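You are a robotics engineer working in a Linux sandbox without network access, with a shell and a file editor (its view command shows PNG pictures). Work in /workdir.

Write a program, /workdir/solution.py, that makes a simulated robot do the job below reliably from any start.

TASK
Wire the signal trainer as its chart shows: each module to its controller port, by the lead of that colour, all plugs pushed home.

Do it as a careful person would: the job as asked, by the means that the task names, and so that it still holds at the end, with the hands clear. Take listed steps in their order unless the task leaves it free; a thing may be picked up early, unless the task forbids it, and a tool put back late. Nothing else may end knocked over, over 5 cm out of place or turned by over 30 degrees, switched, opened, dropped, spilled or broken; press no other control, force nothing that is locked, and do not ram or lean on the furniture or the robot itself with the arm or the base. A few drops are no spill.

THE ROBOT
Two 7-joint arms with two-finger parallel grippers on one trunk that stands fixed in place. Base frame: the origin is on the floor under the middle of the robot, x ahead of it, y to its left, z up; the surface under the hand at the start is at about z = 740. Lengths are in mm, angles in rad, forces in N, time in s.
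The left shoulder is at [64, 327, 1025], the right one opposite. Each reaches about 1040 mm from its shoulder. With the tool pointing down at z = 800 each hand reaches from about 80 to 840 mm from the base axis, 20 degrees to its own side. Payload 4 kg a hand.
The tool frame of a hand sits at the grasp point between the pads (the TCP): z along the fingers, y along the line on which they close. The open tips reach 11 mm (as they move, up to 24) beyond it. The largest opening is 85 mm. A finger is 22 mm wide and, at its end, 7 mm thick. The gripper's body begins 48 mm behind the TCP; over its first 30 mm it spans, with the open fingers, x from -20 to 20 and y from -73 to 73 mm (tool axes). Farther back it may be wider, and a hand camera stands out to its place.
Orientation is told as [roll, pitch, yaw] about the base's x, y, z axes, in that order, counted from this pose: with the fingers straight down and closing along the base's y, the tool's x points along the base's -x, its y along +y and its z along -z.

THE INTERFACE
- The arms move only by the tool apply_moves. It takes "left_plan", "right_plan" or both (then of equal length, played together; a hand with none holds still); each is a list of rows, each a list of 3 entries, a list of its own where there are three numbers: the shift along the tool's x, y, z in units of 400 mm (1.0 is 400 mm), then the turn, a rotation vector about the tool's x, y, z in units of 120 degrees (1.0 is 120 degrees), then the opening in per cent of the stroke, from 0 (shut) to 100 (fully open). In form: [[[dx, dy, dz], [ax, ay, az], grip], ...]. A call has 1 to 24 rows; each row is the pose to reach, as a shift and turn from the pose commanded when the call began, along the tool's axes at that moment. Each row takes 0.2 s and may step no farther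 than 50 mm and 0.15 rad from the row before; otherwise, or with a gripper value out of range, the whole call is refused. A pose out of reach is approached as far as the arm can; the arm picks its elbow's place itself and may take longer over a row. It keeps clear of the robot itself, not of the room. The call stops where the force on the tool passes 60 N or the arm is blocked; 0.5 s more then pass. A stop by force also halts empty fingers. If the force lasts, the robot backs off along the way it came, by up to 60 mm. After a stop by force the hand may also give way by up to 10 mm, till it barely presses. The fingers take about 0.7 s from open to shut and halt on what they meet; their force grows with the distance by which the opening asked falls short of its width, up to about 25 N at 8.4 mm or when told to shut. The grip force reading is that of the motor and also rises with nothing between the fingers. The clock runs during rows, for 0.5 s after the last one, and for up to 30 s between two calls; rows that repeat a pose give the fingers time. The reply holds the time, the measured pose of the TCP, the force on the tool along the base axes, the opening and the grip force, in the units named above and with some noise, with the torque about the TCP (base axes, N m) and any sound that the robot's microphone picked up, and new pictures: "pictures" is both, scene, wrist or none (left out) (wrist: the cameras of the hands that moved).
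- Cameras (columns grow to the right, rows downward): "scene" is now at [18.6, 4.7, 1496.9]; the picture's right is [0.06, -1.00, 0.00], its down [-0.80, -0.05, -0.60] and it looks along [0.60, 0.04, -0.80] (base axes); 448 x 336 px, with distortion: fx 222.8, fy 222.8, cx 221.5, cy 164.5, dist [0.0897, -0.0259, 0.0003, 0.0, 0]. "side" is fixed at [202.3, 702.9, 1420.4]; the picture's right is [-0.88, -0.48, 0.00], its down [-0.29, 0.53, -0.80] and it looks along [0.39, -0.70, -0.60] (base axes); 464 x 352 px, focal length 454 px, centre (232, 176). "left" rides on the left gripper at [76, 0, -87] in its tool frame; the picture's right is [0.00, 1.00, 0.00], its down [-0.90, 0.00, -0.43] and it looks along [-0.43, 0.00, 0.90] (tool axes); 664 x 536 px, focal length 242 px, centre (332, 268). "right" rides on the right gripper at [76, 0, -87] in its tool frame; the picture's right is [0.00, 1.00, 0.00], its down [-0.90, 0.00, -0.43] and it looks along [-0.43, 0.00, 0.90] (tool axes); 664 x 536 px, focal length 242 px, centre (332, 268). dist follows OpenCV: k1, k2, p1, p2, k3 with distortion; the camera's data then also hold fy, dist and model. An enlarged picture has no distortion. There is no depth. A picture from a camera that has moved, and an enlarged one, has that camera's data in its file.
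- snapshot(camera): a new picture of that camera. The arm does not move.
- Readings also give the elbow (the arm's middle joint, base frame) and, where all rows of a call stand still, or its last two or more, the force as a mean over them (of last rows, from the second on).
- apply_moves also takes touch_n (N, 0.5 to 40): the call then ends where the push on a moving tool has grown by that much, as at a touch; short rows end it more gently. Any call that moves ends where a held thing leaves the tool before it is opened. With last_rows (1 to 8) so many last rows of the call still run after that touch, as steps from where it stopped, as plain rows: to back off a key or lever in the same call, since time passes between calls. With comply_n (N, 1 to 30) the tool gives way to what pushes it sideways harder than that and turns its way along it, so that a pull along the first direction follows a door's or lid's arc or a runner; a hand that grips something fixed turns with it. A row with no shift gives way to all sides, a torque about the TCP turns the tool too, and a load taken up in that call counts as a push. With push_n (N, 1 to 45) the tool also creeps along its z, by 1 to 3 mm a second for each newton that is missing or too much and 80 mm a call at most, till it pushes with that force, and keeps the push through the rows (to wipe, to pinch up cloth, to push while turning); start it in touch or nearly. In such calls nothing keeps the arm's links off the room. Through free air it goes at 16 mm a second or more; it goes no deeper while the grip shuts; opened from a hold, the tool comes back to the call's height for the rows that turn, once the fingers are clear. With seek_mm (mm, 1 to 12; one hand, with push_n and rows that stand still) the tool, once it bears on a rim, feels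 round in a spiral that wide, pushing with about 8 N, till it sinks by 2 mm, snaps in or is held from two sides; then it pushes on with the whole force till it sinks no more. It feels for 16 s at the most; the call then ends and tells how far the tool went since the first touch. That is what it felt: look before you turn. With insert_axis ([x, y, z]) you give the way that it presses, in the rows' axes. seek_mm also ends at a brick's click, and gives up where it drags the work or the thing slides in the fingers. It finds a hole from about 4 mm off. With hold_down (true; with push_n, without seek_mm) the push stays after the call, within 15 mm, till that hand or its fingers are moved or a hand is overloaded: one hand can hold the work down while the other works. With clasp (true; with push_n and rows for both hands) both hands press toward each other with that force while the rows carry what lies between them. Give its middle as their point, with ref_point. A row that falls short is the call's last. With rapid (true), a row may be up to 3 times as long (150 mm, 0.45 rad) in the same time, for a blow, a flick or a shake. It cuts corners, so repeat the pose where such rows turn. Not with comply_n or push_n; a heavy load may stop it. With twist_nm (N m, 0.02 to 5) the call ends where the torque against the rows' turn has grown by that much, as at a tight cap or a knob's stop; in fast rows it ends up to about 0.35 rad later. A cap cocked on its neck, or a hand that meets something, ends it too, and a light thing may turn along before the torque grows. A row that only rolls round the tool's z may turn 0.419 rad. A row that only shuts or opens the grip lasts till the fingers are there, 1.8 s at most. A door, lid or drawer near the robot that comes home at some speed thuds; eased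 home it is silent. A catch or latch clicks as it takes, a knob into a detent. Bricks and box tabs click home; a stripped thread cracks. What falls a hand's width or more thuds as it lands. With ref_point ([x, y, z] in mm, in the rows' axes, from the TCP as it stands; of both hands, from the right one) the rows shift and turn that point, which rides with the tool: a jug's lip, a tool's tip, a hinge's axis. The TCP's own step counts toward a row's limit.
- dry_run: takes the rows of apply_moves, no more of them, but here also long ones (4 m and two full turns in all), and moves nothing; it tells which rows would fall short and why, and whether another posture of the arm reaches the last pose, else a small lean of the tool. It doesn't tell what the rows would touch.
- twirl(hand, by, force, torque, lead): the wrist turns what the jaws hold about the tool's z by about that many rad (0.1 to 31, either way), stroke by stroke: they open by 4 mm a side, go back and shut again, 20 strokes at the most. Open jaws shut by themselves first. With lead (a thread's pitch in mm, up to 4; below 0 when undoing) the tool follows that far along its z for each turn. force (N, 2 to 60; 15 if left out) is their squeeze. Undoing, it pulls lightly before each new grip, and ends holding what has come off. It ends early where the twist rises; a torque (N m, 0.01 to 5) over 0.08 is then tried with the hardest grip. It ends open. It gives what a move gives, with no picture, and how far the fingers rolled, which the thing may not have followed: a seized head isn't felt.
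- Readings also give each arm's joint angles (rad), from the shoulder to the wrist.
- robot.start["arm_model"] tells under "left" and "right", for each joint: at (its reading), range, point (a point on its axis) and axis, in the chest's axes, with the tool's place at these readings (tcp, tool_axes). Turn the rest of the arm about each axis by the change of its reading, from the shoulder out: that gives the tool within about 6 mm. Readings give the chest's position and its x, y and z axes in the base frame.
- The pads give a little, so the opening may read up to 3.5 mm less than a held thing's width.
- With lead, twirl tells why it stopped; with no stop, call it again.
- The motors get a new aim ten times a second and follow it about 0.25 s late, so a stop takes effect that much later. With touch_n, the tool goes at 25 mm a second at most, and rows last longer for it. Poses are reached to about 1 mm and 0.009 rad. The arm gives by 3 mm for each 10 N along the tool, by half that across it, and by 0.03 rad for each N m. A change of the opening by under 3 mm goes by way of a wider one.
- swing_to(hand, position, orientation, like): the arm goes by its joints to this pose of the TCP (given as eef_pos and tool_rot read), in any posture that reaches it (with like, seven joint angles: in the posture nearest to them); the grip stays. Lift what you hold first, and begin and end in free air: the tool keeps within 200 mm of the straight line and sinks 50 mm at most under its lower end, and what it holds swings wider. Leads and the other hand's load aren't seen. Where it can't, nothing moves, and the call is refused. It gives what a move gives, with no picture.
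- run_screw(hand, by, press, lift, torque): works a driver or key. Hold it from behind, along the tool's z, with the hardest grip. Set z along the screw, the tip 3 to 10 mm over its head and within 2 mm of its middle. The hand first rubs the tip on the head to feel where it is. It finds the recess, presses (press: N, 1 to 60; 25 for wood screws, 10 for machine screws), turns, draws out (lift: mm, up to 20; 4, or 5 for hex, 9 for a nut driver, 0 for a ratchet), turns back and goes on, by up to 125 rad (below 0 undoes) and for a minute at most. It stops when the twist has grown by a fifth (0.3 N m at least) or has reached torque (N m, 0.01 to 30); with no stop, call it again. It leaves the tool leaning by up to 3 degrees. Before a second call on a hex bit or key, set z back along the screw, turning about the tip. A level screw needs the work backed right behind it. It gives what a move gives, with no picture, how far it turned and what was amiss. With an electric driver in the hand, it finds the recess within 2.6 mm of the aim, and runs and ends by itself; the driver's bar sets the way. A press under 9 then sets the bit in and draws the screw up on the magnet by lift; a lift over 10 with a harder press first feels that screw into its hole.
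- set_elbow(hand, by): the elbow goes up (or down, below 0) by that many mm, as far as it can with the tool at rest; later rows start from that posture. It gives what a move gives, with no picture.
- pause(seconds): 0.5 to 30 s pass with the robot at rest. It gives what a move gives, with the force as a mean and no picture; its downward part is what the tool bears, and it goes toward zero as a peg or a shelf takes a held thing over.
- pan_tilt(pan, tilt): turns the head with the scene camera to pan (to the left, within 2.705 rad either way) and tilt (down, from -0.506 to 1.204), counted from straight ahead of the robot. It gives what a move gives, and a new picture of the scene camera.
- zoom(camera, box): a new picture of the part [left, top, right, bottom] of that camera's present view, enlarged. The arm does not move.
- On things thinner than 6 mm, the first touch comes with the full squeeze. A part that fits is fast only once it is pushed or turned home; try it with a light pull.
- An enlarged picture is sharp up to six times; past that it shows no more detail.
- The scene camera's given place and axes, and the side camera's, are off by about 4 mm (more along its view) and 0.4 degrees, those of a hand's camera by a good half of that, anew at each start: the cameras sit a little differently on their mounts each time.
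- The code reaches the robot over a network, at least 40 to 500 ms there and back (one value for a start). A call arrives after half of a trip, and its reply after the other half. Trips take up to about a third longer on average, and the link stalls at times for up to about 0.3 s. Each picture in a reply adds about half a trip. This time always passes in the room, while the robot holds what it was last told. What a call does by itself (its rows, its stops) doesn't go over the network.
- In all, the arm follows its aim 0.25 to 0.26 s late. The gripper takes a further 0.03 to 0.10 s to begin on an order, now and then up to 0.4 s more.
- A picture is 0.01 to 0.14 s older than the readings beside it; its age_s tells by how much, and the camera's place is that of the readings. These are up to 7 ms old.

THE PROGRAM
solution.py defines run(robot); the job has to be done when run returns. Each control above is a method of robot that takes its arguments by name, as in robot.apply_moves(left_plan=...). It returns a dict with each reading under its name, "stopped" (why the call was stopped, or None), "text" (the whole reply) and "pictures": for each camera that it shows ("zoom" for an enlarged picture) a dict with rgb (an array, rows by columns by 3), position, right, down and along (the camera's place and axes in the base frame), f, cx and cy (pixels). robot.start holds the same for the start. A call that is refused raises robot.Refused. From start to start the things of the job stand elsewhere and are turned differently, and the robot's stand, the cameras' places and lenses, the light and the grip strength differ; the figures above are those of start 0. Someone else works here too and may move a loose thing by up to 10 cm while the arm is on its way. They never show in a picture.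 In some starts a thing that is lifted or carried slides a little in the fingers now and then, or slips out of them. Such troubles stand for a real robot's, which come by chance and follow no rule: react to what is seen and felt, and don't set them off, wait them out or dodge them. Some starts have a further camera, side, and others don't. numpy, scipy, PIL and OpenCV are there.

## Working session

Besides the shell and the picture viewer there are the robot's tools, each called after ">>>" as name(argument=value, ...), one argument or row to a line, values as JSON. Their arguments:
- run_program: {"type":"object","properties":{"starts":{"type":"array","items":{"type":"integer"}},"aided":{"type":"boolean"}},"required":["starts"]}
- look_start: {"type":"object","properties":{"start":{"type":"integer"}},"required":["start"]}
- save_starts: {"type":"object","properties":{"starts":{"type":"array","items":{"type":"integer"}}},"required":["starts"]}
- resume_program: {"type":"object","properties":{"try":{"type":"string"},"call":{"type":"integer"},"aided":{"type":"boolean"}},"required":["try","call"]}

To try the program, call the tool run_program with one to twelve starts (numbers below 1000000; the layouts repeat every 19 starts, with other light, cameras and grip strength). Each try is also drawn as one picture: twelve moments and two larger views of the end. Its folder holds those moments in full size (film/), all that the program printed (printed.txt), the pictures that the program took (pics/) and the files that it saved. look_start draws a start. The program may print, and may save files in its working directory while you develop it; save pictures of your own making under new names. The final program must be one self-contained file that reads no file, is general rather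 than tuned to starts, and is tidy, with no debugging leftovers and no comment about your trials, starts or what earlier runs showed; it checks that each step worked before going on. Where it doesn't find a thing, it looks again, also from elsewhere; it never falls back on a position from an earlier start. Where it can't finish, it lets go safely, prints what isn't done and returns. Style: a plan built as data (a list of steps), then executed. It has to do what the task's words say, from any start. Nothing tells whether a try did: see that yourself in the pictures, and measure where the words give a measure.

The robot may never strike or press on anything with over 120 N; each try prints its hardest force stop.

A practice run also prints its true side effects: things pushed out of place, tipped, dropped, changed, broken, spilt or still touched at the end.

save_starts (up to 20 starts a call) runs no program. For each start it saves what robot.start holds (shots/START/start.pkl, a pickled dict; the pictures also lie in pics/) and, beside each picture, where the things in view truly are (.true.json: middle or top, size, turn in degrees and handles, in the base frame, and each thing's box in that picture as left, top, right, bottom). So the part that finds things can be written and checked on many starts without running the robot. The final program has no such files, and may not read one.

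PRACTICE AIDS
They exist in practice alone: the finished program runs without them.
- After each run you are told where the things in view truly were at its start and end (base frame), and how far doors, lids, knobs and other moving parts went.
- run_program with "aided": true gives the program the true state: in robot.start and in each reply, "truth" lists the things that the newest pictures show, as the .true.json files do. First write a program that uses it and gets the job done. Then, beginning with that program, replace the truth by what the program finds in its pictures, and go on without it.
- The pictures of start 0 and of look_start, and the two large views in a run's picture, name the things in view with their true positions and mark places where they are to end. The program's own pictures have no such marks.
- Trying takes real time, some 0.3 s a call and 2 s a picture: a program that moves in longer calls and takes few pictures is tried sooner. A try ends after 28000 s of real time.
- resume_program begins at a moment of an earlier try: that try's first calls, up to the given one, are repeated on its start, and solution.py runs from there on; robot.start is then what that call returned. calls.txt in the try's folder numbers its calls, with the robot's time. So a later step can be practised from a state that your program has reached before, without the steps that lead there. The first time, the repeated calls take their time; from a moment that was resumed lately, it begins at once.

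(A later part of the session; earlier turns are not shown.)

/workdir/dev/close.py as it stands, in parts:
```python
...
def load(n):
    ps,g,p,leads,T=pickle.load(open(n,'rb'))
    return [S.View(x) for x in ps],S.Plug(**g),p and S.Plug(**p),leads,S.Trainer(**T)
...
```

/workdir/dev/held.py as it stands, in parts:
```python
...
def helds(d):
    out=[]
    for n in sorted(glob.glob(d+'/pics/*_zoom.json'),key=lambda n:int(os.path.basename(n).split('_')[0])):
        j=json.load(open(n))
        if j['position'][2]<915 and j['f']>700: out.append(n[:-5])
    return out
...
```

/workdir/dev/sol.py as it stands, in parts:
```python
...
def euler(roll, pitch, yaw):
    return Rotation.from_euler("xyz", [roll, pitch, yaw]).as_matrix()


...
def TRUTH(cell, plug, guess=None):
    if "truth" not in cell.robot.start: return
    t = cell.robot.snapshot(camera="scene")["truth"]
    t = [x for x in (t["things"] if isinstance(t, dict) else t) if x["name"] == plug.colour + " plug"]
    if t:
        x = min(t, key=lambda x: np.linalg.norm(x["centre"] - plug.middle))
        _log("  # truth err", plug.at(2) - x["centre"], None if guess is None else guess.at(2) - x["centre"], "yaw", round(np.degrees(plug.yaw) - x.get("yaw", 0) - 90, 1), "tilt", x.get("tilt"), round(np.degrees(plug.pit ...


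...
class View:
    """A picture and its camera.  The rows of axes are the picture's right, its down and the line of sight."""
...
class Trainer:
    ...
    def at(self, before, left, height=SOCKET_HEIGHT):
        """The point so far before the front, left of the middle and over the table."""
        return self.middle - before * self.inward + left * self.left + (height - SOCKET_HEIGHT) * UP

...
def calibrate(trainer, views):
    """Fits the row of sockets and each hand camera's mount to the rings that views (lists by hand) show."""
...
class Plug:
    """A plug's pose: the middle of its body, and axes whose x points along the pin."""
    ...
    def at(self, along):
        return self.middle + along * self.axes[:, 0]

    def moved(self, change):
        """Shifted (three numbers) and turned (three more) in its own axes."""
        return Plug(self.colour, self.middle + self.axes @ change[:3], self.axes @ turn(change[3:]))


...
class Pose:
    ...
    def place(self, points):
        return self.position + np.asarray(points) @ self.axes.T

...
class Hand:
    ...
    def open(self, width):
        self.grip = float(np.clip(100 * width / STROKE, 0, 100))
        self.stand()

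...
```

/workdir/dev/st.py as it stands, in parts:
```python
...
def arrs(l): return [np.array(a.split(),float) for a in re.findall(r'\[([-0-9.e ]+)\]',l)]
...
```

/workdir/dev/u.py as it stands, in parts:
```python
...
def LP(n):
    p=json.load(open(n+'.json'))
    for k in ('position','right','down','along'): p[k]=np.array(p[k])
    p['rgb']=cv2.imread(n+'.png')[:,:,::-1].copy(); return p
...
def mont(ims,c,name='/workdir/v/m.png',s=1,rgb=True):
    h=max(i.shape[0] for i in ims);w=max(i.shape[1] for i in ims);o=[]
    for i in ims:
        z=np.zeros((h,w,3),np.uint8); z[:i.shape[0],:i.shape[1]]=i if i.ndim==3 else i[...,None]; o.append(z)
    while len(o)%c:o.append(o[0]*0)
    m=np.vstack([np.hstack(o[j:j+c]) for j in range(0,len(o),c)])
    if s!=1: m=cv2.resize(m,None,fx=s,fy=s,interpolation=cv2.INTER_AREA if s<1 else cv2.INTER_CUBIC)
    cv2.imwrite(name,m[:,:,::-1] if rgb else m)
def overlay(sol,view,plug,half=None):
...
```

```bash
cd /workdir; grep -n "=====" runs/014_start30/log.txt | head -16; awk '/===== connect the red/{p=1} /===== connect the (blue|green|yellow)/{p=0} p' runs/014_start30/log.txt | cut -c1-210 | head -120
```

```text
17:  # ===== connect the red lead at LAMP and OUT B 81.1
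40:  # ===== connect the red lead at LAMP and OUT B 191.5
60:  # ===== connect the red lead at LAMP and OUT B 266.0
74:  # ===== connect the red lead at LAMP and OUT B 337.1
88:  # ===== connect the red lead at LAMP and OUT B 408.2
102:  # ===== connect the red lead at LAMP and OUT B 479.8
121:  # ===== connect the green lead at BUTTON and IN B 557.0
142:  # ===== connect the green lead at BUTTON and IN B 637.3
162:  # ===== connect the yellow lead at SENSOR and IN A 716.9
184:  # ===== connect the yellow lead at SENSOR and IN A 837.3
204:  # ===== connect the blue lead at VALVE and OUT A 919.2
227:  # ===== connect the blue lead at VALVE and OUT A 1050.5
246:  # ===== check the blue lead at VALVE 1127.7
249:  # ===== check the red lead at LAMP 1134.1
252:  # ===== check the red lead at OUT B 1142.0
255:  # ===== check the blue lead at OUT A 1150.3
  # ===== connect the red lead at LAMP and OUT B 81.1
  # survey {'red': [(45, -173, 12), (70, -86, 12)], 'yellow': [(164, -192, -6), (175, -282, -6)], 'green': [(62, 85, 6), (56, -5, 6)], 'blue': [(89, 289, 18), (64, 203, 18)]} seated 0
  # fit [ 601.63 -102.16  746.42] [ 1.9 -1.9 15.8] 1.0
  # saved 1 {'red': 43, 'yellow': 0, 'green': 0, 'blue': 0}
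  # grasp right 1.0 24.0 -4 0.2
  # target Target(colour='red', socket='LAMP', mate='OUT B') [  49.51 -172.54    6.59]
  # shutting [-0.82 -0.33 -0.22] 114.1
  # gripped 13.1 [-0.82 -0.43  0.08] [ 0.1  -0.11  0.06] 116.9
  # fit [ 608.1  -109.93  791.68] [  1.7 -12.1  -0.4] 0.81
  # ring score 0.9476813
  # held [-4.85  0.   21.78] [-0.97  0.34 13.79] tip shift [  3.33   0.16 -12.85] 0.81 ring [-0.    0.18  0.12]
  # aim [-3.25  0.23  0.19]
  # pushed [-3.25  0.23  0.19] [-3.6 -1.5  0. ] []
  # pushed [-2.35  0.83  0.29] [-16.13  -2.73   5.08] []
    ### 152.8 apply_moves ['the right tool went since the first touch: [-0.3, 6.9, -1.8]']
  # sought [-2.85  7.73 -1.81] [-8.12  0.06 -0.05] []
  # pushed [-2.85  7.73 -1.81] [-8.12  0.06 -0.05] []
  # pushed [-1.85  8.03 -1.01] [-20.93  -3.21   2.61] []
  # eased [-2.95  7.93 -1.31] [-4.78  0.6  -0.72] []
  # failed the plug did not snap in 13.1
  # rest [  90.   -150.      6.35] 0.040443946097332796 55.90169943749474
    ### 181.4 apply_moves ["stopped in row 3 (right hand): the force on the tool changed by as much as was asked; the commanded pose now lies on the row's line, as far along as t"]
  # TROUBLE the plug did not snap in 
  # ===== connect the red lead at LAMP and OUT B 191.5
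  # survey {'red': [(72, -83, -6), (85, -150, 0)], 'yellow': [(164, -193, -6), (176, -282, -6)], 'green': [(62, 85, 6), (56, -5, 6)], 'blue': [(89, 289, 18), (64, 203, 18)]} seated 0
  # fit [574.96 -11.61 748.53] [ 0.2 -1.1 -3.5] 0.98
  # saved 2 {'red': 2436, 'yellow': 0, 'green': 2100, 'blue': 0}
  # grasp right 1.0 24.0 -4 0.2
  # target Target(colour='red', socket='OUT B', mate='LAMP') [ 76.12 -81.97   8.7 ]
  # shutting [-0.11 -0.09  0.25] 222.8
  # gripped 13.1 [0.29 0.21 0.25] [-0.11  0.01 -0.17] 225.3
  # fit [611.8  -13.08 783.44] [-1.1 -1.1  0.4] 1.0
  # ring score 0.95320976
  # held [-3.96  0.   19.71] [-3.25  0.57 20.72] tip shift [0.8  0.61 1.44] 1.0 ring [-0.    0.18 -0.06]
  # aim [-3.48  0.48  0.02]
  # pushed [-3.48  0.48  0.02] [-0.5 -0.1 -0.2] []
  # pushed [4.12 0.28 0.42] [-3.61 -1.07  2.75] []
  # pushed [8.42 0.18 0.52] [-6.71 -1.96  3.3 ] []
    ### 248.0 apply_moves ['heard: snap']
  # pushed [13.72  0.38  0.52] [-9.28 -2.29  3.78] ['heard: snap']
  # pushed [13.72  0.38  0.52] [-9.83 -1.59  4.07] ['heard: snap']
  # pushed [13.82  0.38  0.62] [-12.75  -2.48   4.35] ['heard: snap']
  # eased [13.72  0.28  0.52] [-2.72  0.92 -0.21] ['heard: snap']
  # ===== connect the red lead at LAMP and OUT B 266.0
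  # survey {'red': [(79, -161, -12)], 'yellow': [(164, -193, -6), (176, -282, -6)], 'green': [(61, 85, 6), (56, -5, 6)], 'blue': [(89, 289, 18), (64, 203, 18)]} seated 1
  # fit [567.9  -89.21 748.23] [ 17.    0.7 -12.7] 1.0
  # saved 3 {'red': 102, 'yellow': 0, 'green': 0, 'blue': 0}
  # grasp right 1.0 24.0 -4 0.2
  # target Target(colour='red', socket='LAMP', mate='OUT B') [  83.24 -159.56    8.41]
  # shutting [-0.12 -0.44 -0.56] 298.0
  # gripped 13.1 [ 0.08 -0.44 -0.16] [0.06 0.09 0.04] 300.3
  # fit [ 606.39 -109.16  793.27] [  1.7 -13.2  -0.7] 1.0
  # ring score 0.941578
  # held [-4.07  0.   18.75] [1.79 0.56 8.44] tip shift [  5.31   0.35 -15.79] 1.0 ring [-0.    0.15 -0.2 ]
  # failed the plug sits badly in the fingers 12.6
  # rest [  90.   -175.      6.35] -28.607445810443828 49.92995093127971
  # TROUBLE the plug sits badly in the fingers 
  # ===== connect the red lead at LAMP and OUT B 337.1
  # survey {'red': [(83, -177, -24)], 'yellow': [(164, -193, -6), (176, -282, -6)], 'green': [(62, 85, 6), (56, -5, 6)], 'blue': [(89, 289, 18), (64, 203, 18)]} seated 1
  # fit [ 563.98 -103.97  747.98] [  4.7  -3.1 -27.1] 0.99
  # saved 4 {'red': 41, 'yellow': 0, 'green': 0, 'blue': 0}
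  # grasp right 1.0 24.0 -4 0.2
  # target Target(colour='red', socket='LAMP', mate='OUT B') [  87.17 -174.33    8.15]
  # shutting [-0.62 -0.2  -0.42] 369.4
  # gripped 13.3 [-0.82  0.1  -0.52] [ 0.1  -0.21  0.16] 371.5
  # fit [ 604.49 -109.81  794.79] [  2.1 -11.7  -0.2] 0.99
  # ring score 0.94709957
  # held [-4.49  0.   20.19] [1.95 0.62 7.98] tip shift [  5.91   0.52 -16.81] 0.99 ring [-0.    0.21  0.29]
  # failed the plug sits badly in the fingers 13.3
  # rest [  90.   -175.      6.35] -28.607445810443828 49.92995093127971
  # TROUBLE the plug sits badly in the fingers 
  # ===== connect the red lead at LAMP and OUT B 408.2
  # survey {'red': [(85, -176, -24)], 'yellow': [(164, -193, -6), (176, -282, -6)], 'green': [(61, 85, 6), (56, -5, 6)], 'blue': [(89, 289, 18), (64, 203, 18)]} seated 1
  # fit [ 562.99 -104.03  747.57] [  3.9  -1.9 -27.2] 0.96
  # saved 5 {'red': 39, 'yellow': 13, 'green': 0, 'blue': 0}
  # grasp right 1.0 24.0 -4 0.2
  # target Target(colour='red', socket='LAMP', mate='OUT B') [  88.16 -174.38    7.75]
  # shutting [ 0.25 -0.19 -0.12] 439.6
  # gripped 12.8 [ 0.25 -0.19 -0.12] [-0.01 -0.08 -0.03] 441.8
  # fit [ 602.38 -108.28  797.05] [  2.2 -14.8  -0.2] 0.99
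  # ring score 0.9447847
  # held [-3.68  0.   20.42] [4.88 0.84 5.39] tip shift [  8.01   0.72 -21.21] 0.99 ring [-0.    0.49  0.04]
  # failed the plug sits badly in the fingers 12.8
  # rest [  90.   -175.      6.35] -28.607445810443828 49.92995093127971
  # TROUBLE the plug sits badly in the fingers 
  # ===== connect the red lead at LAMP and OUT B 479.8
  # survey {'red': [(84, -175, -24)], 'yellow': [(164, -193, -6), (176, -282, -6)], 'green': [(62, 85, 6), (56, -5, 6)], 'blue': [(64, 203, 18), (90, 289, 18)]} seated 1
  # fit [ 563.52 -102.23  747.09] [  4.1  -2.8 -27.7] 0.99
  # saved 6 {'red': 40, 'yellow': 12, 'green': 0, 'blue': 0}
  # grasp right 1.0 24.0 -4 0.2
  # target Target(colour='red', socket='LAMP', mate='OUT B') [  87.62 -172.59    7.26]
  # shutting [ 0.11 -1.08 -0.4 ] 511.7
  # gripped 13.3 [ 0.11 -1.08 -0.3 ] [-0.16 -0.2   0.07] 514.0
  # fit [ 613.26 -108.25  784.68] [ 1.4 -1.4  0.2] 0.8
  # ring score 0.949922
  # held [-3.41  0.   20.81] [-2.86  0.61 20.72] tip shift [0.62 0.72 0.23] 0.8 ring [-0.    0.22 -0.21]
  # aim [-2.59 -0.82 -0.35]
  # pushed [-2.59 -0.82 -0.35] [ 0.3 -0.4  0.5] []
  # pushed [ 0.51 -0.02  0.55] [-7.5  -0.73  2.96] []
  # pushed [7.51 0.18 1.65] [-6.69  0.13  3.38] []
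    ### 539.9 apply_moves ['heard: snap']
  # pushed [12.11  0.48  1.55] [-7.83 -1.23  3.56] ['heard: snap']
  # pushed [12.81  0.18  1.65] [-12.94  -1.1    4.09] ['heard: snap']
  # eased [12.71  0.18  1.45] [-3.14  1.44 -0.78] ['heard: snap']
```

```bash
cd /workdir; grep -n "TROUBLE" runs/014_start34/log.txt | cut -c1-100; grep -B14 -A1 "TROUBLE stopped" runs/014_start34/log.txt | cut -c1-200;  grep -B32 -A1 "TROUBLE the plug did" runs/014_start34/log.txt | cut -c1-200; grep -h "gripped" runs/014_*/log.txt | awk '{print $3}' | sort -n | uniq -c | tr '\n' ' '; grep -c sought runs/014_*/log.txt | tr '\n' ' '; grep -c regripped runs/014_*/log.txt | tr '\n' ' '
```

```text
117:  # TROUBLE stopped in row 5 (right hand): the force on the tool changed by as much as was asked
198:  # TROUBLE the plug did not snap in 
  # ===== connect the red lead at LAMP and OUT B 504.6
  # survey {'red': [(69, -47, 6), (59, -136, 0)], 'yellow': [(212, -82, -12), (200, -111, 12)]} seated 4
  # fit [478.71 -26.5  746.99] [ 2.5 -0.4  3.9] 1.0
  # saved 5 {'red': 63, 'yellow': 0, 'green': 607, 'blue': 1786}
  # fit [ 485.27 -115.81  747.8 ] [-2.4 -0.9  1.7] 1.0
  # saved 6 {'red': 47, 'yellow': 0, 'green': 0, 'blue': 368}
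  # grasp right 1.0 24.0 -4 0.2
  # target Target(colour='red', socket='OUT B', mate='LAMP') [  64.9  -136.74    7.59]
  # shutting [ 0.35 -0.25 -0.1 ] 549.2
  # gripped 13.0 [0.45 0.15 0.4 ] [-0.1  -0.2   1.47] 551.8
  # landing [ 165.   -244.05  386.35]
    ### 560.6 apply_moves ["stopped in row 5 (right hand): the force on the tool changed by as much as was asked; the commanded pose now lies on the row's line, as far along as t"]
  # failed stopped in row 5 (right hand): the force on the tool changed by as much as was asked; the commanded pose now lies on the row's line, as far along as the tool got 13.0
  # rest [ 165.   -175.      6.35] 0.037440194243287865 53.600373133029585
  # TROUBLE stopped in row 5 (right hand): the force on the tool changed by as much as was asked; the commanded pose now lies on the row's line, as far along as the tool got 
  # ===== connect the red lead at LAMP and OUT B 589.0
  # pushed [-3.33  0.41  0.06] [-0.7 -1.3 -0.9] []
  # pushed [ 4.57  0.41 -0.54] [-2.37 -1.63 -1.9 ] []
  # pushed [ 9.57  0.21 -0.64] [-5.92  1.16  0.21] []
    ### 897.5 apply_moves ['heard: snap']
  # pushed [14.07  0.21 -0.54] [-7.56  2.34  0.74] ['heard: snap']
  # pushed [15.27  0.31 -0.44] [-8.42  0.63 -0.24] ['heard: snap']
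  # pushed [15.37  0.21 -0.34] [-10.68   2.71   0.3 ] ['heard: snap']
  # pushed [15.37  0.21 -0.34] [-12.38   1.74   0.32] ['heard: snap']
  # pushed [15.47  0.21 -0.34] [-13.55   2.32   0.93] ['heard: snap']
  # eased [15.27  0.31 -0.54] [-4.25 -1.03 -0.56] ['heard: snap']
  # ===== connect the yellow lead at SENSOR and IN A 921.9
  # split swing [ 68.  31.  43.  59.  74.  87.  98. 108. 117. 143. 176.]
  # survey {'yellow': [(154, -167, -84), (59, -156, -78)]} seated 6
  # fit [ 390.79 -144.41  748.99] [  0.7  -2.8 -87. ] 0.96
  # saved 11 {'red': 287, 'yellow': 90, 'green': 0, 'blue': 182}
  # grasp right 1.0 24.0 -4 0.2
  # target Target(colour='yellow', socket='SENSOR', mate='IN A') [ 159.41 -165.27    8.79]
  # shutting [-0.13  0.14 -0.78] 962.8
  # gripped 13.1 [-0.03  0.24 -0.78] [ 0.23 -0.11  0.1 ] 965.1
  # landing [165.    20.09 386.35]
  # fit [506.57 202.41 790.62] [38.7 -5.8 -0.3] 0.97
  # ring score 0.93949765
  # held [-4.27  0.   19.04] [ 0.75  0.73 13.71] tip shift [ 4.68  1.07 -7.41] 0.97 ring [ 0.   -0.15 -0.39]
  # aim [-7.18  1.65 -1.02]
  # pushed [-7.18  1.65 -1.02] [-22.7   1.2   1.2] []
    ### 1044.2 apply_moves ['the right tool went since the first touch: [-0.5, 6.4, 1.3]']
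  # sought [-7.78  7.95  0.28] [-8.44 -0.03  0.02] []
  # pushed [-7.78  7.95  0.28] [-8.44 -0.03  0.02] []
  # pushed [-4.78  9.65  1.08] [-20.96  -4.49   1.71] []
  # eased [-5.08  8.85  0.78] [-7.13  1.49 -1.35] []
  # failed the plug did not snap in 12.8
  # rest [140.   275.     6.35] 0.037440194243287865 51.66236541235796
  # TROUBLE the plug did not snap in 
  # ===== connect the yellow lead at SENSOR and IN A 1090.5
      1 2.7       1 6.1       1 7.0       1 12.4       3 12.5       3 12.6       9 12.7      10 12.8      14 12.9       8 13.0      15 13.1      11 13.2      13 13.3       1 13.4       2 15.0       3 15.5       3 15.6       5 15.7       1 15.8       1 16.3 runs/014_start20/log.txt:0 runs/014_start21/log.txt:1 runs/014_start22/log.txt:0 runs/014_start26/log.txt:1 runs/014_start27/log.txt:1 runs/014_start28/log.txt:1 runs/014_start29/log.txt:0 runs/014_start30/log.txt:1 runs/014_start31/log.txt:3 runs/014_start32/log.txt:1 runs/014_start33/log.txt:1 runs/014_start34/log.txt:1 runs/014_start20/log.txt:0 runs/014_start21/log.txt:0 runs/014_start22/log.txt:0 runs/014_start26/log.txt:0 runs/014_start27/log.txt:0 runs/014_start28/log.txt:0 runs/014_start29/log.txt:0 runs/014_start30/log.txt:0 runs/014_start31/log.txt:0 runs/014_start32/log.txt:0 runs/014_start33/log.txt:0 runs/014_start34/log.txt:1 
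```

```bash
cd /workdir; for r in 010 011; do grep -h "gripped" runs/${r}_*/log.txt | grep -v regr | awk '{print int($3)}' | sort -n | uniq -c | tr '\n' ' '; echo; done; cat dev/held.py; for s in runs/014_*; do awk -v s=$s '/# gripped/{w=$3} /# fit/{f=$0} /# held/{h=$0; ff=f} /# sought/{print s, w, ff, h, $0}' $s/log.txt | sed 's/  */ /g' | cut -c9-230; done
```

```text
      4 2       2 3       2 5       2 6      27 12      67 13      13 15       1 16 
     48 0       1 5      32 12      56 13       7 15 
from u import *
import sys
def helds(d):
    out=[]
    for n in sorted(glob.glob(d+'/pics/*_zoom.json'),key=lambda n:int(os.path.basename(n).split('_')[0])):
        j=json.load(open(n))
        if j['position'][2]<915 and j['f']>700: out.append(n[:-5])
    return out
if __name__=='__main__':
    ims=[]
    for d in sys.argv[1:]:
        for n in helds(d):
            im=LP(n)['rgb']; cv2.putText(im,n[9:].replace('/pics',''),(5,25),0,.8,(255,255,255),2); ims.append(im)
    mont(ims,5,s=.55)
_start21 12.9 # fit [511.52 191.84 785.82] [-0.8 -1.5 1. ] 0.95 # held [-3.64 0. 18.76] [-2.2 1.37 19.18] tip shift [1.49 1.94 0.64] 0.95 ring [-0. 0.3 -0.21] # sought [12.91 1.25 0.97] [-8.52 0.82 0.09] ['heard: snap']
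_start26 12.8 # fit [ 562.89 -300.92 784.95] [-1.6 0.2 0.2] 0.95 # held [-2.01 -0. 19.87] [-0.81 -0.06 20.33] tip shift [ 1.46 -0.02 1.59] 0.95 ring [ 0. 0.61 -0.52] # sought [13.29 0.6 1.06] [-7.41 0.55 1.64] ['heard: sna
_start27 13.0 # fit [ 511.87 -161.64 782.82] [-0.8 -5.3 0.3] 1.0 # held [-3.48 -0. 18.83] [-2.53 -0.22 20.4 ] tip shift [ 0.68 -0.2 -0. ] 1.0 ring [ 0. -0.01 0.17] # sought [13.64 -0.18 2.97] [-8.28 -0.1 2.07] ['heard: sna
_start28 13.1 # fit [ 609.54 -201.45 782.86] [-0.3 0.2 -0.5] 1.0 # held [-4.88 -0. 20.2 ] [-3.25 -0.81 21.73] tip shift [ 1.89 -0.89 2.65] 1.0 ring [ 0. -0.55 -1.13] # sought [13.15 -0.85 1.18] [-7.6 -0.94 1.84] ['heard: s
_start30 13.1 # fit [ 608.1 -109.93 791.68] [ 1.7 -12.1 -0.4] 0.81 # held [-4.85 0. 21.78] [-0.97 0.34 13.79] tip shift [ 3.33 0.16 -12.85] 0.81 ring [-0. 0.18 0.12] # sought [-2.85 7.73 -1.81] [-8.12 0.06 -0.05] []
_start31 13.3 # fit [462.16 392.98 784.87] [-0.9 -3. -0.2] 0.87 # held [-4.11 -0. 19.44] [-4.57 0.82 20.13] tip shift [-0.56 0.67 0.21] 0.87 ring [-0. -0.6 -0.18] # sought [13.25 -0.3 1.71] [-7.72 0.24 1.83] ['heard: snap'
_start31 12.9 # fit [462.28 301.32 785.92] [-0.1 -2.2 -0.3] 1.0 # held [-3.05 -0. 20.22] [-3.57 0.8 20.73] tip shift [-0.53 0.76 0.44] 1.0 ring [-0. -0.72 -0.22] # sought [14.1 0.03 1.21] [-7.18 0.08 1.96] ['heard: snap']
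_start31 13.3 # fit [460.97 38. 784.76] [-0.5 -4.8 -0.4] 0.96 # held [-3.93 -0. 18.78] [-3.94 1.06 19.75] tip shift [-0.23 1.06 -0.25] 0.96 ring [-0. -0.13 0.66] # sought [14.61 1.09 2.22] [-7.59 1.06 1.71] ['heard: snap']
_start32 12.9 # fit [557.81 102.19 781.49] [ 0.3 -1.5 -0.5] 1.0 # held [-3.78 -0. 19.65] [-2.09 0.48 20.72] tip shift [1.72 0.38 1.24] 1.0 ring [ 0. 0.25 -0.61] # sought [13.69 -1.98 0.99] [-8.97 -1.83 0.74] ['heard: snap'
_start33 13.2 # fit [511.11 240.71 782.17] [ 0.3 -0.9 -0.2] 0.93 # held [-4.35 -0. 18.96] [-4.74 0.41 19.87] tip shift [-0.28 0.35 1.45] 0.93 ring [-0. -0.17 -0.11] # sought [13.43 0.43 1.22] [-7.48 0.12 2.02] ['heard: sna
_start34 13.1 # fit [506.57 202.41 790.62] [38.7 -5.8 -0.3] 0.97 # held [-4.27 0. 19.04] [ 0.75 0.73 13.71] tip shift [ 4.68 1.07 -7.41] 0.97 ring [ 0. -0.15 -0.39] # sought [-7.78 7.95 0.28] [-8.44 -0.03 0.02] []
```

```bash
cd /workdir; sed -n 1,174p src/c_plug.py
```

```text
# ---------------------------------------------------------------- plugs and cables

@dataclass
class Plug:
    """A plug's pose: the middle of its body, and axes whose x points along the pin."""
    colour: str
    middle: np.ndarray
    axes: np.ndarray

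    @property
    def yaw(self):
        return bearing(self.axes[:, 0])

    @property
    def pitch(self):
        """How far the pin points up."""
        return float(np.arcsin(self.axes[2, 0]))

    def at(self, along):
        return self.middle + along * self.axes[:, 0]

    def moved(self, change):
        """Shifted (three numbers) and turned (three more) in its own axes."""
        return Plug(self.colour, self.middle + self.axes @ change[:3], self.axes @ turn(change[3:]))


def plug_stencil(yaw):
    """Weights that a plug seen from above fits: 1 mm a pixel, x to the right and y downward."""
    y, x = np.mgrid[-34:35, -34:35]
    along, aside = x * np.cos(yaw) + y * np.sin(yaw), np.abs(y * np.cos(yaw) - x * np.sin(yaw))
    body = (np.abs(along) < BODY_HALF - 1) & (aside < BODY_RADIUS - 1)
    boot = (along < -BODY_HALF) & (along > BOOT_END - 6) & (aside < 2.5)
    around = (along > BOOT_END) & (along < PIN_TIP) & (aside < 14) & (
        (along > BODY_HALF + 4) | (aside > np.where(along < -BODY_HALF - 5, 6, 10)))
    return (0.75 * body / body.sum() + 0.25 * boot / boot.sum() - 1.2 * around / around.sum()).astype(np.float32)


STENCILS = {yaw: plug_stencil(yaw) for yaw in np.radians(np.arange(-180, 180, 6))}


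def spot_plugs(views, colour, points, allowed=True):
    """Rough poses of that colour's plugs on a level grid of points (1 mm apart, along x and y), best first."""
    seen = np.maximum(sum(view.shows(points) for view in views), 1).astype(np.float32)
    covers = {name: sum(view.sample(view.mask(name), points) for view in views) / seen for name in COLOURS}
    cover = covers.pop(colour)
    hidden = cv2.dilate(sum(covers.values()), np.ones((5, 5))) > 0.4
    bridged = cv2.morphologyEx(cover, cv2.MORPH_CLOSE, cv2.getStructuringElement(cv2.MORPH_ELLIPSE, (15, 15)))
    cover = np.pad(np.where(hidden, bridged, cover) * allowed, 46)
    bulk = cv2.blur(cover, (11, 11))
    found = []
    while bulk.max() > 0.5 and len(found) < 8:
        row, column = np.unravel_index(bulk.argmax(), bulk.shape)
        row, column = np.clip([row, column], 46, np.array(bulk.shape) - 47)
        patch = cover[row - 46:row + 47, column - 46:column + 47]
        fits = {yaw: cv2.minMaxLoc(cv2.matchTemplate(patch, stencil, cv2.TM_CCORR)) for yaw, stencil in STENCILS.items()}
        yaw = max(fits, key=lambda y: fits[y][1])
        _, score, _, (dx, dy) = fits[yaw]
        middle = points[row - 46, column - 46] + [dx - 12, dy - 12, 0]
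        found.append((score, Plug(colour, middle, euler(0, 0, yaw))))
        cv2.circle(bulk, (int(column), int(row)), 14, 0, -1)
    plugs = []
    for score, plug in sorted(found, key=lambda f: -f[0]):
        if score > 0.5 and all(np.linalg.norm(plug.at(-5) - other.at(-5)) > 12
                               and not (np.linalg.norm(plug.middle - other.at(-8)) < 14) for other in plugs):
            plugs.append(plug)
            DEBUG2("spot", colour, round(score, 2), plug.middle[:2].round(), round(np.degrees(plug.yaw)))
    return plugs


def outline(view, colour):
    """Pixels on the edge of that colour, but not where another lead or the picture's border cuts it off."""
    mask = cv2.morphologyEx(view.mask(colour), cv2.MORPH_CLOSE, np.ones((3, 3)))
    hidden = np.pad(sum(view.mask(other) for other in COLOURS if other != colour)[1:-1, 1:-1], 1, constant_values=1)
    hidden = cv2.dilate(hidden, np.ones((9, 9)))
    contours = cv2.findContours(mask.astype(np.uint8), cv2.RETR_EXTERNAL, cv2.CHAIN_APPROX_NONE)[0]
    pixels = np.concatenate([c[::2, 0] for c in contours if len(c) > 40] + [np.zeros((0, 2), int)])
    return pixels[hidden[pixels[:, 1], pixels[:, 0]] == 0].astype(float)


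def outside_by(view, plug, pixels):
    """How far (mm) each pixel lies outside the plug's silhouette; below 0 inside it."""
    circle = np.linspace(0, 2 * np.pi, 24, endpoint=False)
    core = np.array([BODY_HALF, BODY_RADIUS, BODY_RADIUS]) - BODY_ROUNDING
    body = np.array(list(itertools.product((-1, 1), repeat=3))) * core
    boot = np.array([[x, r * np.cos(a), r * np.sin(a)]
                     for x, r in zip((-BODY_HALF, BOOT_END), BOOT_RADII) for a in circle[::2]])
    size = view.depth(plug.middle) / view.f
    distances = []
    for corners, radius in ((body, BODY_ROUNDING), (boot, 0.0)):
        corners = plug.middle + corners @ plug.axes.T
        flat = view.project(corners)
        hull = flat[cv2.convexHull(flat.astype(np.float32), returnPoints=False)[:, 0]]
        edges = hull - np.roll(hull, 1, axis=0)
        angles = np.concatenate([circle, np.arctan2(-edges[:, 0], edges[:, 1])])
        normals = np.array([np.cos(angles), np.sin(angles)])
        support = (flat @ normals + (radius * view.f / view.depth(corners))[:, None]).max(0)
        distances.append((pixels @ normals - support).max(1))
    return (np.min(distances, axis=0) + 0.5) * size


def along_plug(view, plug, pixels):
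    """Where along the plug's axis each pixel seems to lie."""
    end, middle = view.project([plug.at(BOOT_END), plug.middle])
    return BOOT_END * ((pixels - middle) @ (end - middle)) / ((end - middle) @ (end - middle))


def fit_plug(views, guess, spread, shaded=(0, 0)):
    """Fits the plug to its outlines, leaving out the cable and a shaded stretch of the plug.  spread: how far off
    the guess may be.  Gives the plug and the share of its outline that agrees."""
    outlines = [outline(view, guess.colour) for view in views]
    spread, x = np.array(spread), np.zeros(7)

    def misses(x, chosen):
        plug, swelling = guess.moved(x[:6] * spread), 0.15 * x[6]
        return np.concatenate([outside_by(view, plug, pixels) - swelling for view, pixels in zip(views, chosen)])

    def within(reach):
        plug, chosen = guess.moved(x[:6] * spread), []
        for view, pixels in zip(views, outlines):
            along = along_plug(view, plug, pixels)
            chosen.append(pixels[(np.abs(outside_by(view, plug, pixels)) < reach) & (along > BOOT_END)
                                 & ((along <= shaded[0]) | (along >= shaded[1]))])
        return chosen

    for reach in (5.0, 2.5, 1.2):
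        chosen = within(reach)
        if min(len(pixels) for pixels in chosen) < 20:
            return guess, 0.0
        weight = np.sqrt(40 * len(views) / sum(len(pixels) for pixels in chosen))
        x = least_squares(lambda x: np.concatenate([misses(x, chosen) * weight / 0.25, x]), x, loss="soft_l1",
                          f_scale=weight * 1.5, max_nfev=25, ftol=1e-4).x
    return guess.moved(x[:6] * spread), float(np.mean(np.abs(misses(x, within(4.0))) < 0.6))


def best_fit(views, guesses, spread, shaded=(0, 0)):
    """The best of the fits from several guesses.  A later one has to be clearly better."""
    best = (guesses[0], 0.0)
    for guess in guesses:
        fit = fit_plug(views, guess, spread, shaded)
        if fit[1] > best[1] + 0.04:
            best = fit
        if best[1] > 0.95:
            break
    DEBUG("fit", best[0].middle, np.degrees(Rotation.from_matrix(best[0].axes).as_euler("xyz")).round(1), round(best[1], 2))
    return best


def measure_plug(views, guess, table):
    """The pose of the plug near the guess from several close views, or None."""
    points = grid([*guess.middle[:2], table + BODY_RADIUS], [1, 0, 0], [0, 1, 0], 70, 70, 1.0)
    normal, sums, axis = np.zeros((3, 3)), np.zeros(3), []
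    for view in views:
        spotted = spot_plugs([view], guess.colour, points)
        if spotted:
            plug = min(spotted, key=lambda p: np.linalg.norm(p.middle - guess.middle))
            ray = unit(plug.middle - view.position)
            normal += np.eye(3) - np.outer(ray, ray)
            sums += (np.eye(3) - np.outer(ray, ray)) @ view.position
            axis.append(plug.axes[:, 0])
    if len(axis) < 2:
        return None
    middle, yaw = np.linalg.solve(normal, sums), bearing(np.sum(axis, axis=0))
    guesses = [Plug(guess.colour, middle, euler(roll, 0, yaw + flip)) for roll, flip in ((0, 0), (0.8, 0), (0, np.pi))]
    plug, share = best_fit(views, guesses, [6, 6, 8, 0.5, 0.3, 0.3])
    return plug if share > 0.6 and 2 < plug.middle[2] - table < 100 else None


def crossed(plug, leads, rear):
    """Whether another lead passes over the plug, between that place on its axis and the pin's tip."""
    points = np.concatenate([np.zeros((0, 3))] + [leads[colour] for colour in leads if colour != plug.colour])
    along, aside, over = ((points - plug.middle) @ euler(0, -plug.pitch, plug.yaw)).T
    return np.count_nonzero((along > rear) & (along < PIN_TIP) & (np.abs(aside) < 5) & (over > 0)) > 4
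```

```bash
cd /workdir; ./py - <<'EOF'
from held import *
ims=[]
for d,sel in (('runs/014_start30',range(0,6)),('runs/014_start34',None)):
    hs=helds(d)
    print(hs)
    for i in (sel or range(len(hs)-3,len(hs))):
        im=LP(hs[i])['rgb']; cv2.putText(im,hs[i][9:].replace('/pics',''),(5,25),0,.8,(255,255,255),2); ims.append(im)
mont(ims,3,s=.8)
EOF
```

```text
['runs/014_start30/pics/085_zoom', 'runs/014_start30/pics/134_zoom', 'runs/014_start30/pics/177_zoom', 'runs/014_start30/pics/211_zoom', 'runs/014_start30/pics/245_zoom', 'runs/014_start30/pics/279_zoom', 'runs/014_start30/pics/322_zoom', 'runs/014_start30/pics/363_zoom', 'runs/014_start30/pics/410_zoom', 'runs/014_start30/pics/453_zoom', 'runs/014_start30/pics/498_zoom', 'runs/014_start30/pics/543_zoom']
['runs/014_start34/pics/087_zoom', 'runs/014_start34/pics/134_zoom', 'runs/014_start34/pics/184_zoom', 'runs/014_start34/pics/229_zoom', 'runs/014_start34/pics/315_zoom', 'runs/014_start34/pics/397_zoom', 'runs/014_start34/pics/447_zoom', 'runs/014_start34/pics/495_zoom', 'runs/014_start34/pics/534_zoom']
```

View /workdir/v/m.png

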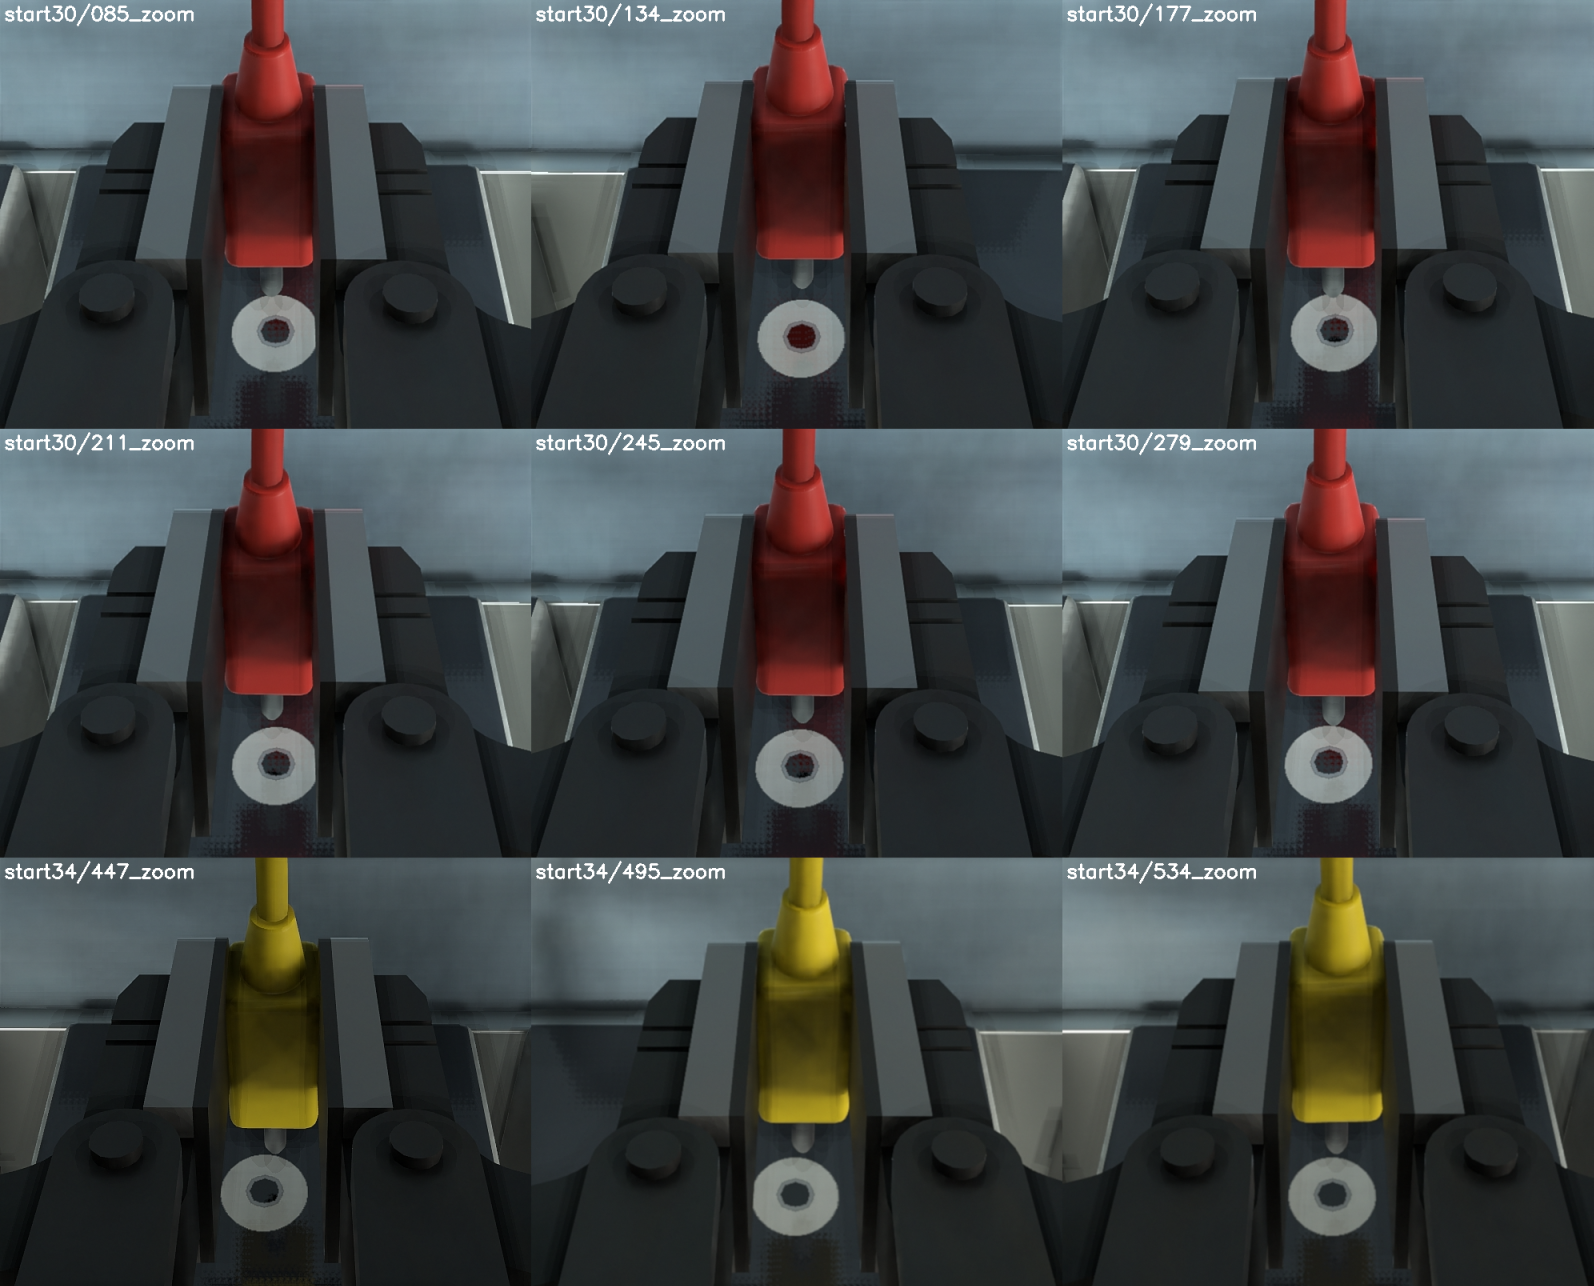

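```bash
cd /workdir; cat dev/st.py; sed -n 1,17p runs/014_start30/log.txt | cut -c1-400; cat runs/014_start30/pics/085_zoom.json; ls runs/014_start30/pics | head -60 | grep json | tr '\n' ' '
```

```text
import re,sys,glob,numpy as np
np.set_printoptions(suppress=True,precision=2,linewidth=200)
def arrs(l): return [np.array(a.split(),float) for a in re.findall(r'\[([-0-9.e ]+)\]',l)]
rows=[]
for d in sys.argv[1:]:
    L=[l for l in open(d+'/log.txt') if not l.startswith('    ###')]
    for i,l in enumerate(L):
        if l.startswith('  # held'):
            h,s,ts,*ring=arrs(l); t=L[i+1]; e,g=arrs(t)[:2]
            tilt,est=map(float,t.split('tilt')[1].split())
            col=[x for x in L[:i] if 'target' in x][-1].split("'")
            grip=[x for x in L[:i] if 'gripped' in x][-1].split()[2]
            rest=[]
            for x in L[i+2:]:
                if '=====' in x: break
                rest.append(x)
            sought=[arrs(x)[0] for x in rest if 'sought' in x]
            eased=[arrs(x)[0] for x in rest if 'eased' in x]
            true=tilt-90
            tiperr=e[2]+28*np.radians(est-true)
            gtip=g[2]+28*np.radians(0-true)
            rows.append((d[5:],col[1],col[3],float(grip),true,est,e[0],e[2],g[0],g[2],tiperr,gtip,ring[0][2] if ring else np.nan,bool(sought),eased[0][2] if eased else np.nan,eased[0][1] if eased else np.nan,any('failed' in x for x in rest)))
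if __name__=='__main__':
    for r in rows:
        if r[13] or abs(r[4])>3 or abs(r[5]-r[4])>3.5: print('%s %-6s %-6s w%.1f true%3d est%5.1f e(%.1f %.1f) g(%.1f %.1f) tip%5.1f gtip%5.1f ring%5.1f seek%d dz%.1f dy%.1f fail%d'%r)
    A=np.array([r[3:] for r in rows],float)
    print(len(A),'true pitch',A[:,1].mean(),A[:,1].std(),'est-true',(A[:,2]-A[:,1]).mean(),(A[:,2]-A[:,1]).std())
    print('tip',A[:,7].mean(),A[:,7].std(),'gtip',A[:,8].mean(),A[:,8].std(),'ring',np.nanmean(A[:,9]),np.nanstd(A[:,9]),'seeks',A[:,10].sum(),'dz',np.nanmean(A[:,11]),np.nanstd(A[:,11]))
    for c in ('red','yellow','green','blue'):
        m=np.array([r[1]==c for r in rows]); print(c,(A[m,2]-A[m,1]).mean().round(1),(A[m,2]-A[m,1]).std().round(1),A[m,7].mean().round(1),A[m,11].mean().round(1))
  # rings 26 0.93
  # read [0.9  0.93 0.93 0.93 0.96 0.97 0.93 0.92] 0.173
  # read [0.86 0.86 0.86 0.85] 0.648
  # read [0.91 0.9  0.9  0.89] 0.26
  # split swing [57. 47. 34. 24. 17. 12. 11. 12. 15. 21. 29.]
  # split swing [28. 22. 16. 13. 10. 10. 11. 13. 18. 24. 32.]
  # split swing [ 62.  38.  24.  27.  45.  75. 103. 140. 173. 211. 247.]
  # split swing [247. 229. 208. 174. 139. 105.  67.  40.  32.  39.  57.]
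  # split swing [29. 20. 13.  8.  5.  3.  4.  8. 13. 21. 32.]
  # split swing [30. 27. 24. 22. 21. 21. 21. 22. 25. 28. 32.]
  # calibrated 59 0.21 (Trainer(middle=array([651.02,  70.42, 784.82]), yaw=np.float64(0.0007058800218975683), offsets=array([-270.14, -179.94,  -83.89,  -31.9 ,   32.09,   84.06,  179.95,  269.75]), labels=['VALVE', 'LAMP', 'OUT B', 'OUT A', 'IN B', 'IN A', 'SENSOR', 'BUTTON']), {'left': array([ 1.75,  2.41, -1.07, -0.  , -0.  , -0.  ]), 'right': array([ 3.03, -1.49,  0.36,  0.  ,  0.  ,  0.  ])}
  # eye left [ 75.2    1.43 -87.99] [0.14 0.06 0.25] [-0.43  0.    0.9 ]
  # eye right [ 74.32   3.13 -85.58] [0.14 0.54 0.36] [-0.43 -0.    0.9 ]
  # split swing [ 62.  28.   9.  20.  35.  64. 112. 148. 188. 222. 247.]
  # survey {'red': [(45, -173, 12), (70, -86, 12)], 'yellow': [(164, -192, -6), (176, -282, -6)], 'green': [(62, 85, 6), (56, -5, 6)], 'blue': [(89, 289, 18), (64, 203, 18)]} seated 0
  # plan [('red', 2, set()), ('green', 111, set()), ('yellow', 369, {'red'}), ('blue', 397, set())]
  # ===== connect the red lead at LAMP and OUT B 81.1
{"position": [515.4, -110.2, 876.3], "right": [-0.0019, 1.0, 0.001], "down": [0.7979, 0.0009, 0.6028], "along": [0.6028, 0.002, -0.7979], "f": 1178.2, "cx": 358.8, "cy": 0.0, "age_s": 0.045}000_left.json 000_right.json 000_scene.json 000_side.json 004_scene.json 005_zoom.json 006_zoom.json 007_zoom.json 008_zoom.json 009_zoom.json 010_zoom.json 015_left.json 020_left.json 025_left.json 029_left.json 038_right.json 041_right.json 047_right.json 051_right.json 055_zoom.json 056_zoom.json 057_zoom.json 059_zoom.json 063_zoom.json 065_zoom.json 067_zoom.json 085_zoom.json 112_zoom.json 113_zoom.json 117_zoom.json 
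```

```bash
cd /workdir; cat > dev/mkheld.py <<'EOF'
from held import *
from st import arrs
import re, sol as S
S.DEBUG=lambda *a:None
NOM=np.array([[0,1,0],[-0.9,0,-0.43],[-0.43,0,0.9]]); NOM=NOM/np.linalg.norm(NOM,axis=1)[:,None]
def one(d):
    L=[l for l in open(d+'/log.txt') if not l.startswith('    ###')]
    cal=[l for l in L if 'calibrated' in l][-1]
    T=eval('S.'+re.search(r'Trainer\(.*\]\), \{',cal).group(0)[:-3].replace('array','np.array'))
    views={h:[S.View(LP(n[:-5])) for n in sorted(glob.glob(d+f'/pics/0[0-6]?_{h}.json')) if '/000_' not in n] for h in S.SIDES}
    T,mounts=S.calibrate(T,views)
    hs=helds(d); idx=[i for i,l in enumerate(L) if l.startswith('  # held')]
    if len(hs)!=len(idx): print(d,len(hs),len(idx)); return []
    out=[]
    for n,i in zip(hs,idx):
        h,s,ts,*ring=arrs(L[i]); tl=[x for x in L[:i] if 'target' in x][-1].split("'")
        hand=[x for x in L[:i] if '# grasp' in x][-1].split()[2]
        grip=float([x for x in L[:i] if '# gripped' in x][-1].split()[2])
        p=LP(n); v=S.View(p,mounts[hand])
        # the tool from the logged fit
        A=np.array([p['right'],p['down'],p['along']]); R=A.T@NOM; U,_,V=np.linalg.svd(R); R=U@V
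        fit=arrs([x for x in L[:i] if '# fit' in x][-1])
        tool=S.Pose(fit[0]-R@s,R)
        guess=S.Plug(tl[1],tool.place(h),S.euler(0,0,T.yaw))
        old=S.Plug(tl[1],fit[0],S.euler(*np.radians(fit[1]))).moved(np.array([0,0,0,0,S.HELD_PITCH,0]))
        truth=None
        if 'truth err' in L[i+1]:
            e=arrs(L[i+1])[0]; tilt=float(L[i+1].split('tilt')[1].split()[0])-90
            truth=old.at(2)-e+26*(S.euler(0,-np.radians(tilt),T.yaw)[:,0])
        rest=[]
        for x in L[i+1:]:
            if '=====' in x: break
            rest.append(x)
        eased=[arrs(x)[0] for x in rest if 'eased' in x and 'snap' in x]
        out.append(dict(name=n,p=p,mount=mounts[hand],guess=vars(guess),old=vars(old),truth=truth,grip=grip,label=tl[3],T=vars(T),eased=eased[0] if eased else None,sought=any('sought' in x for x in rest)))
    return out
if __name__=='__main__':
    for d in sys.argv[1:]:
        pickle.dump(one(d),open('held/'+d[5:]+'.pkl','wb'))
EOF
sed -i 's/^for d in sys.argv\[1:\]:/for d in (sys.argv[1:] if __name__=="__main__" else []):/' dev/st.py; mkdir -p held; (./py dev/mkheld.py runs/010_* runs/011_start1[3-8] &  ./py dev/mkheld.py runs/011_start[0-9] runs/014_*; wait) 2>&1 | tail; ls held | wc -l
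```

```text
36
```

```bash
cd /workdir; cat > dev/t20.py <<'EOF'
from u import *
import sol as S, sys
S.DEBUG=lambda *a:None
np.set_printoptions(suppress=True,precision=2,linewidth=200)
def cases(pat='*'):
    for n in sorted(glob.glob(f'held/{pat}.pkl')):
        for c in pickle.load(open(n,'rb')):
            c['view']=S.View(c['p'],c['mount']); c['view'].least_chroma=0.05
            c['guess'],c['old']=S.Plug(**c['guess']),S.Plug(**c['old']); yield c
if __name__=='__main__':
    ims=[]
    cs=list(cases('014_start3[04]'))
    for c in [cs[i] for i in (0,1,2,4,5,-3)]:
        ims.append(overlay(S,c['view'],c['old'].moved(np.array([0,0,0,0,-S.HELD_PITCH,0])))[:420,200:480])
    for c in [cs[i] for i in (0,1,2,4,5,-3)]:
        ims.append(overlay(S,c['view'],c['guess'])[:420,200:480])
    mont(ims,6,s=1.1)
EOF
./py dev/t20.py
```

```text
(no output)
```

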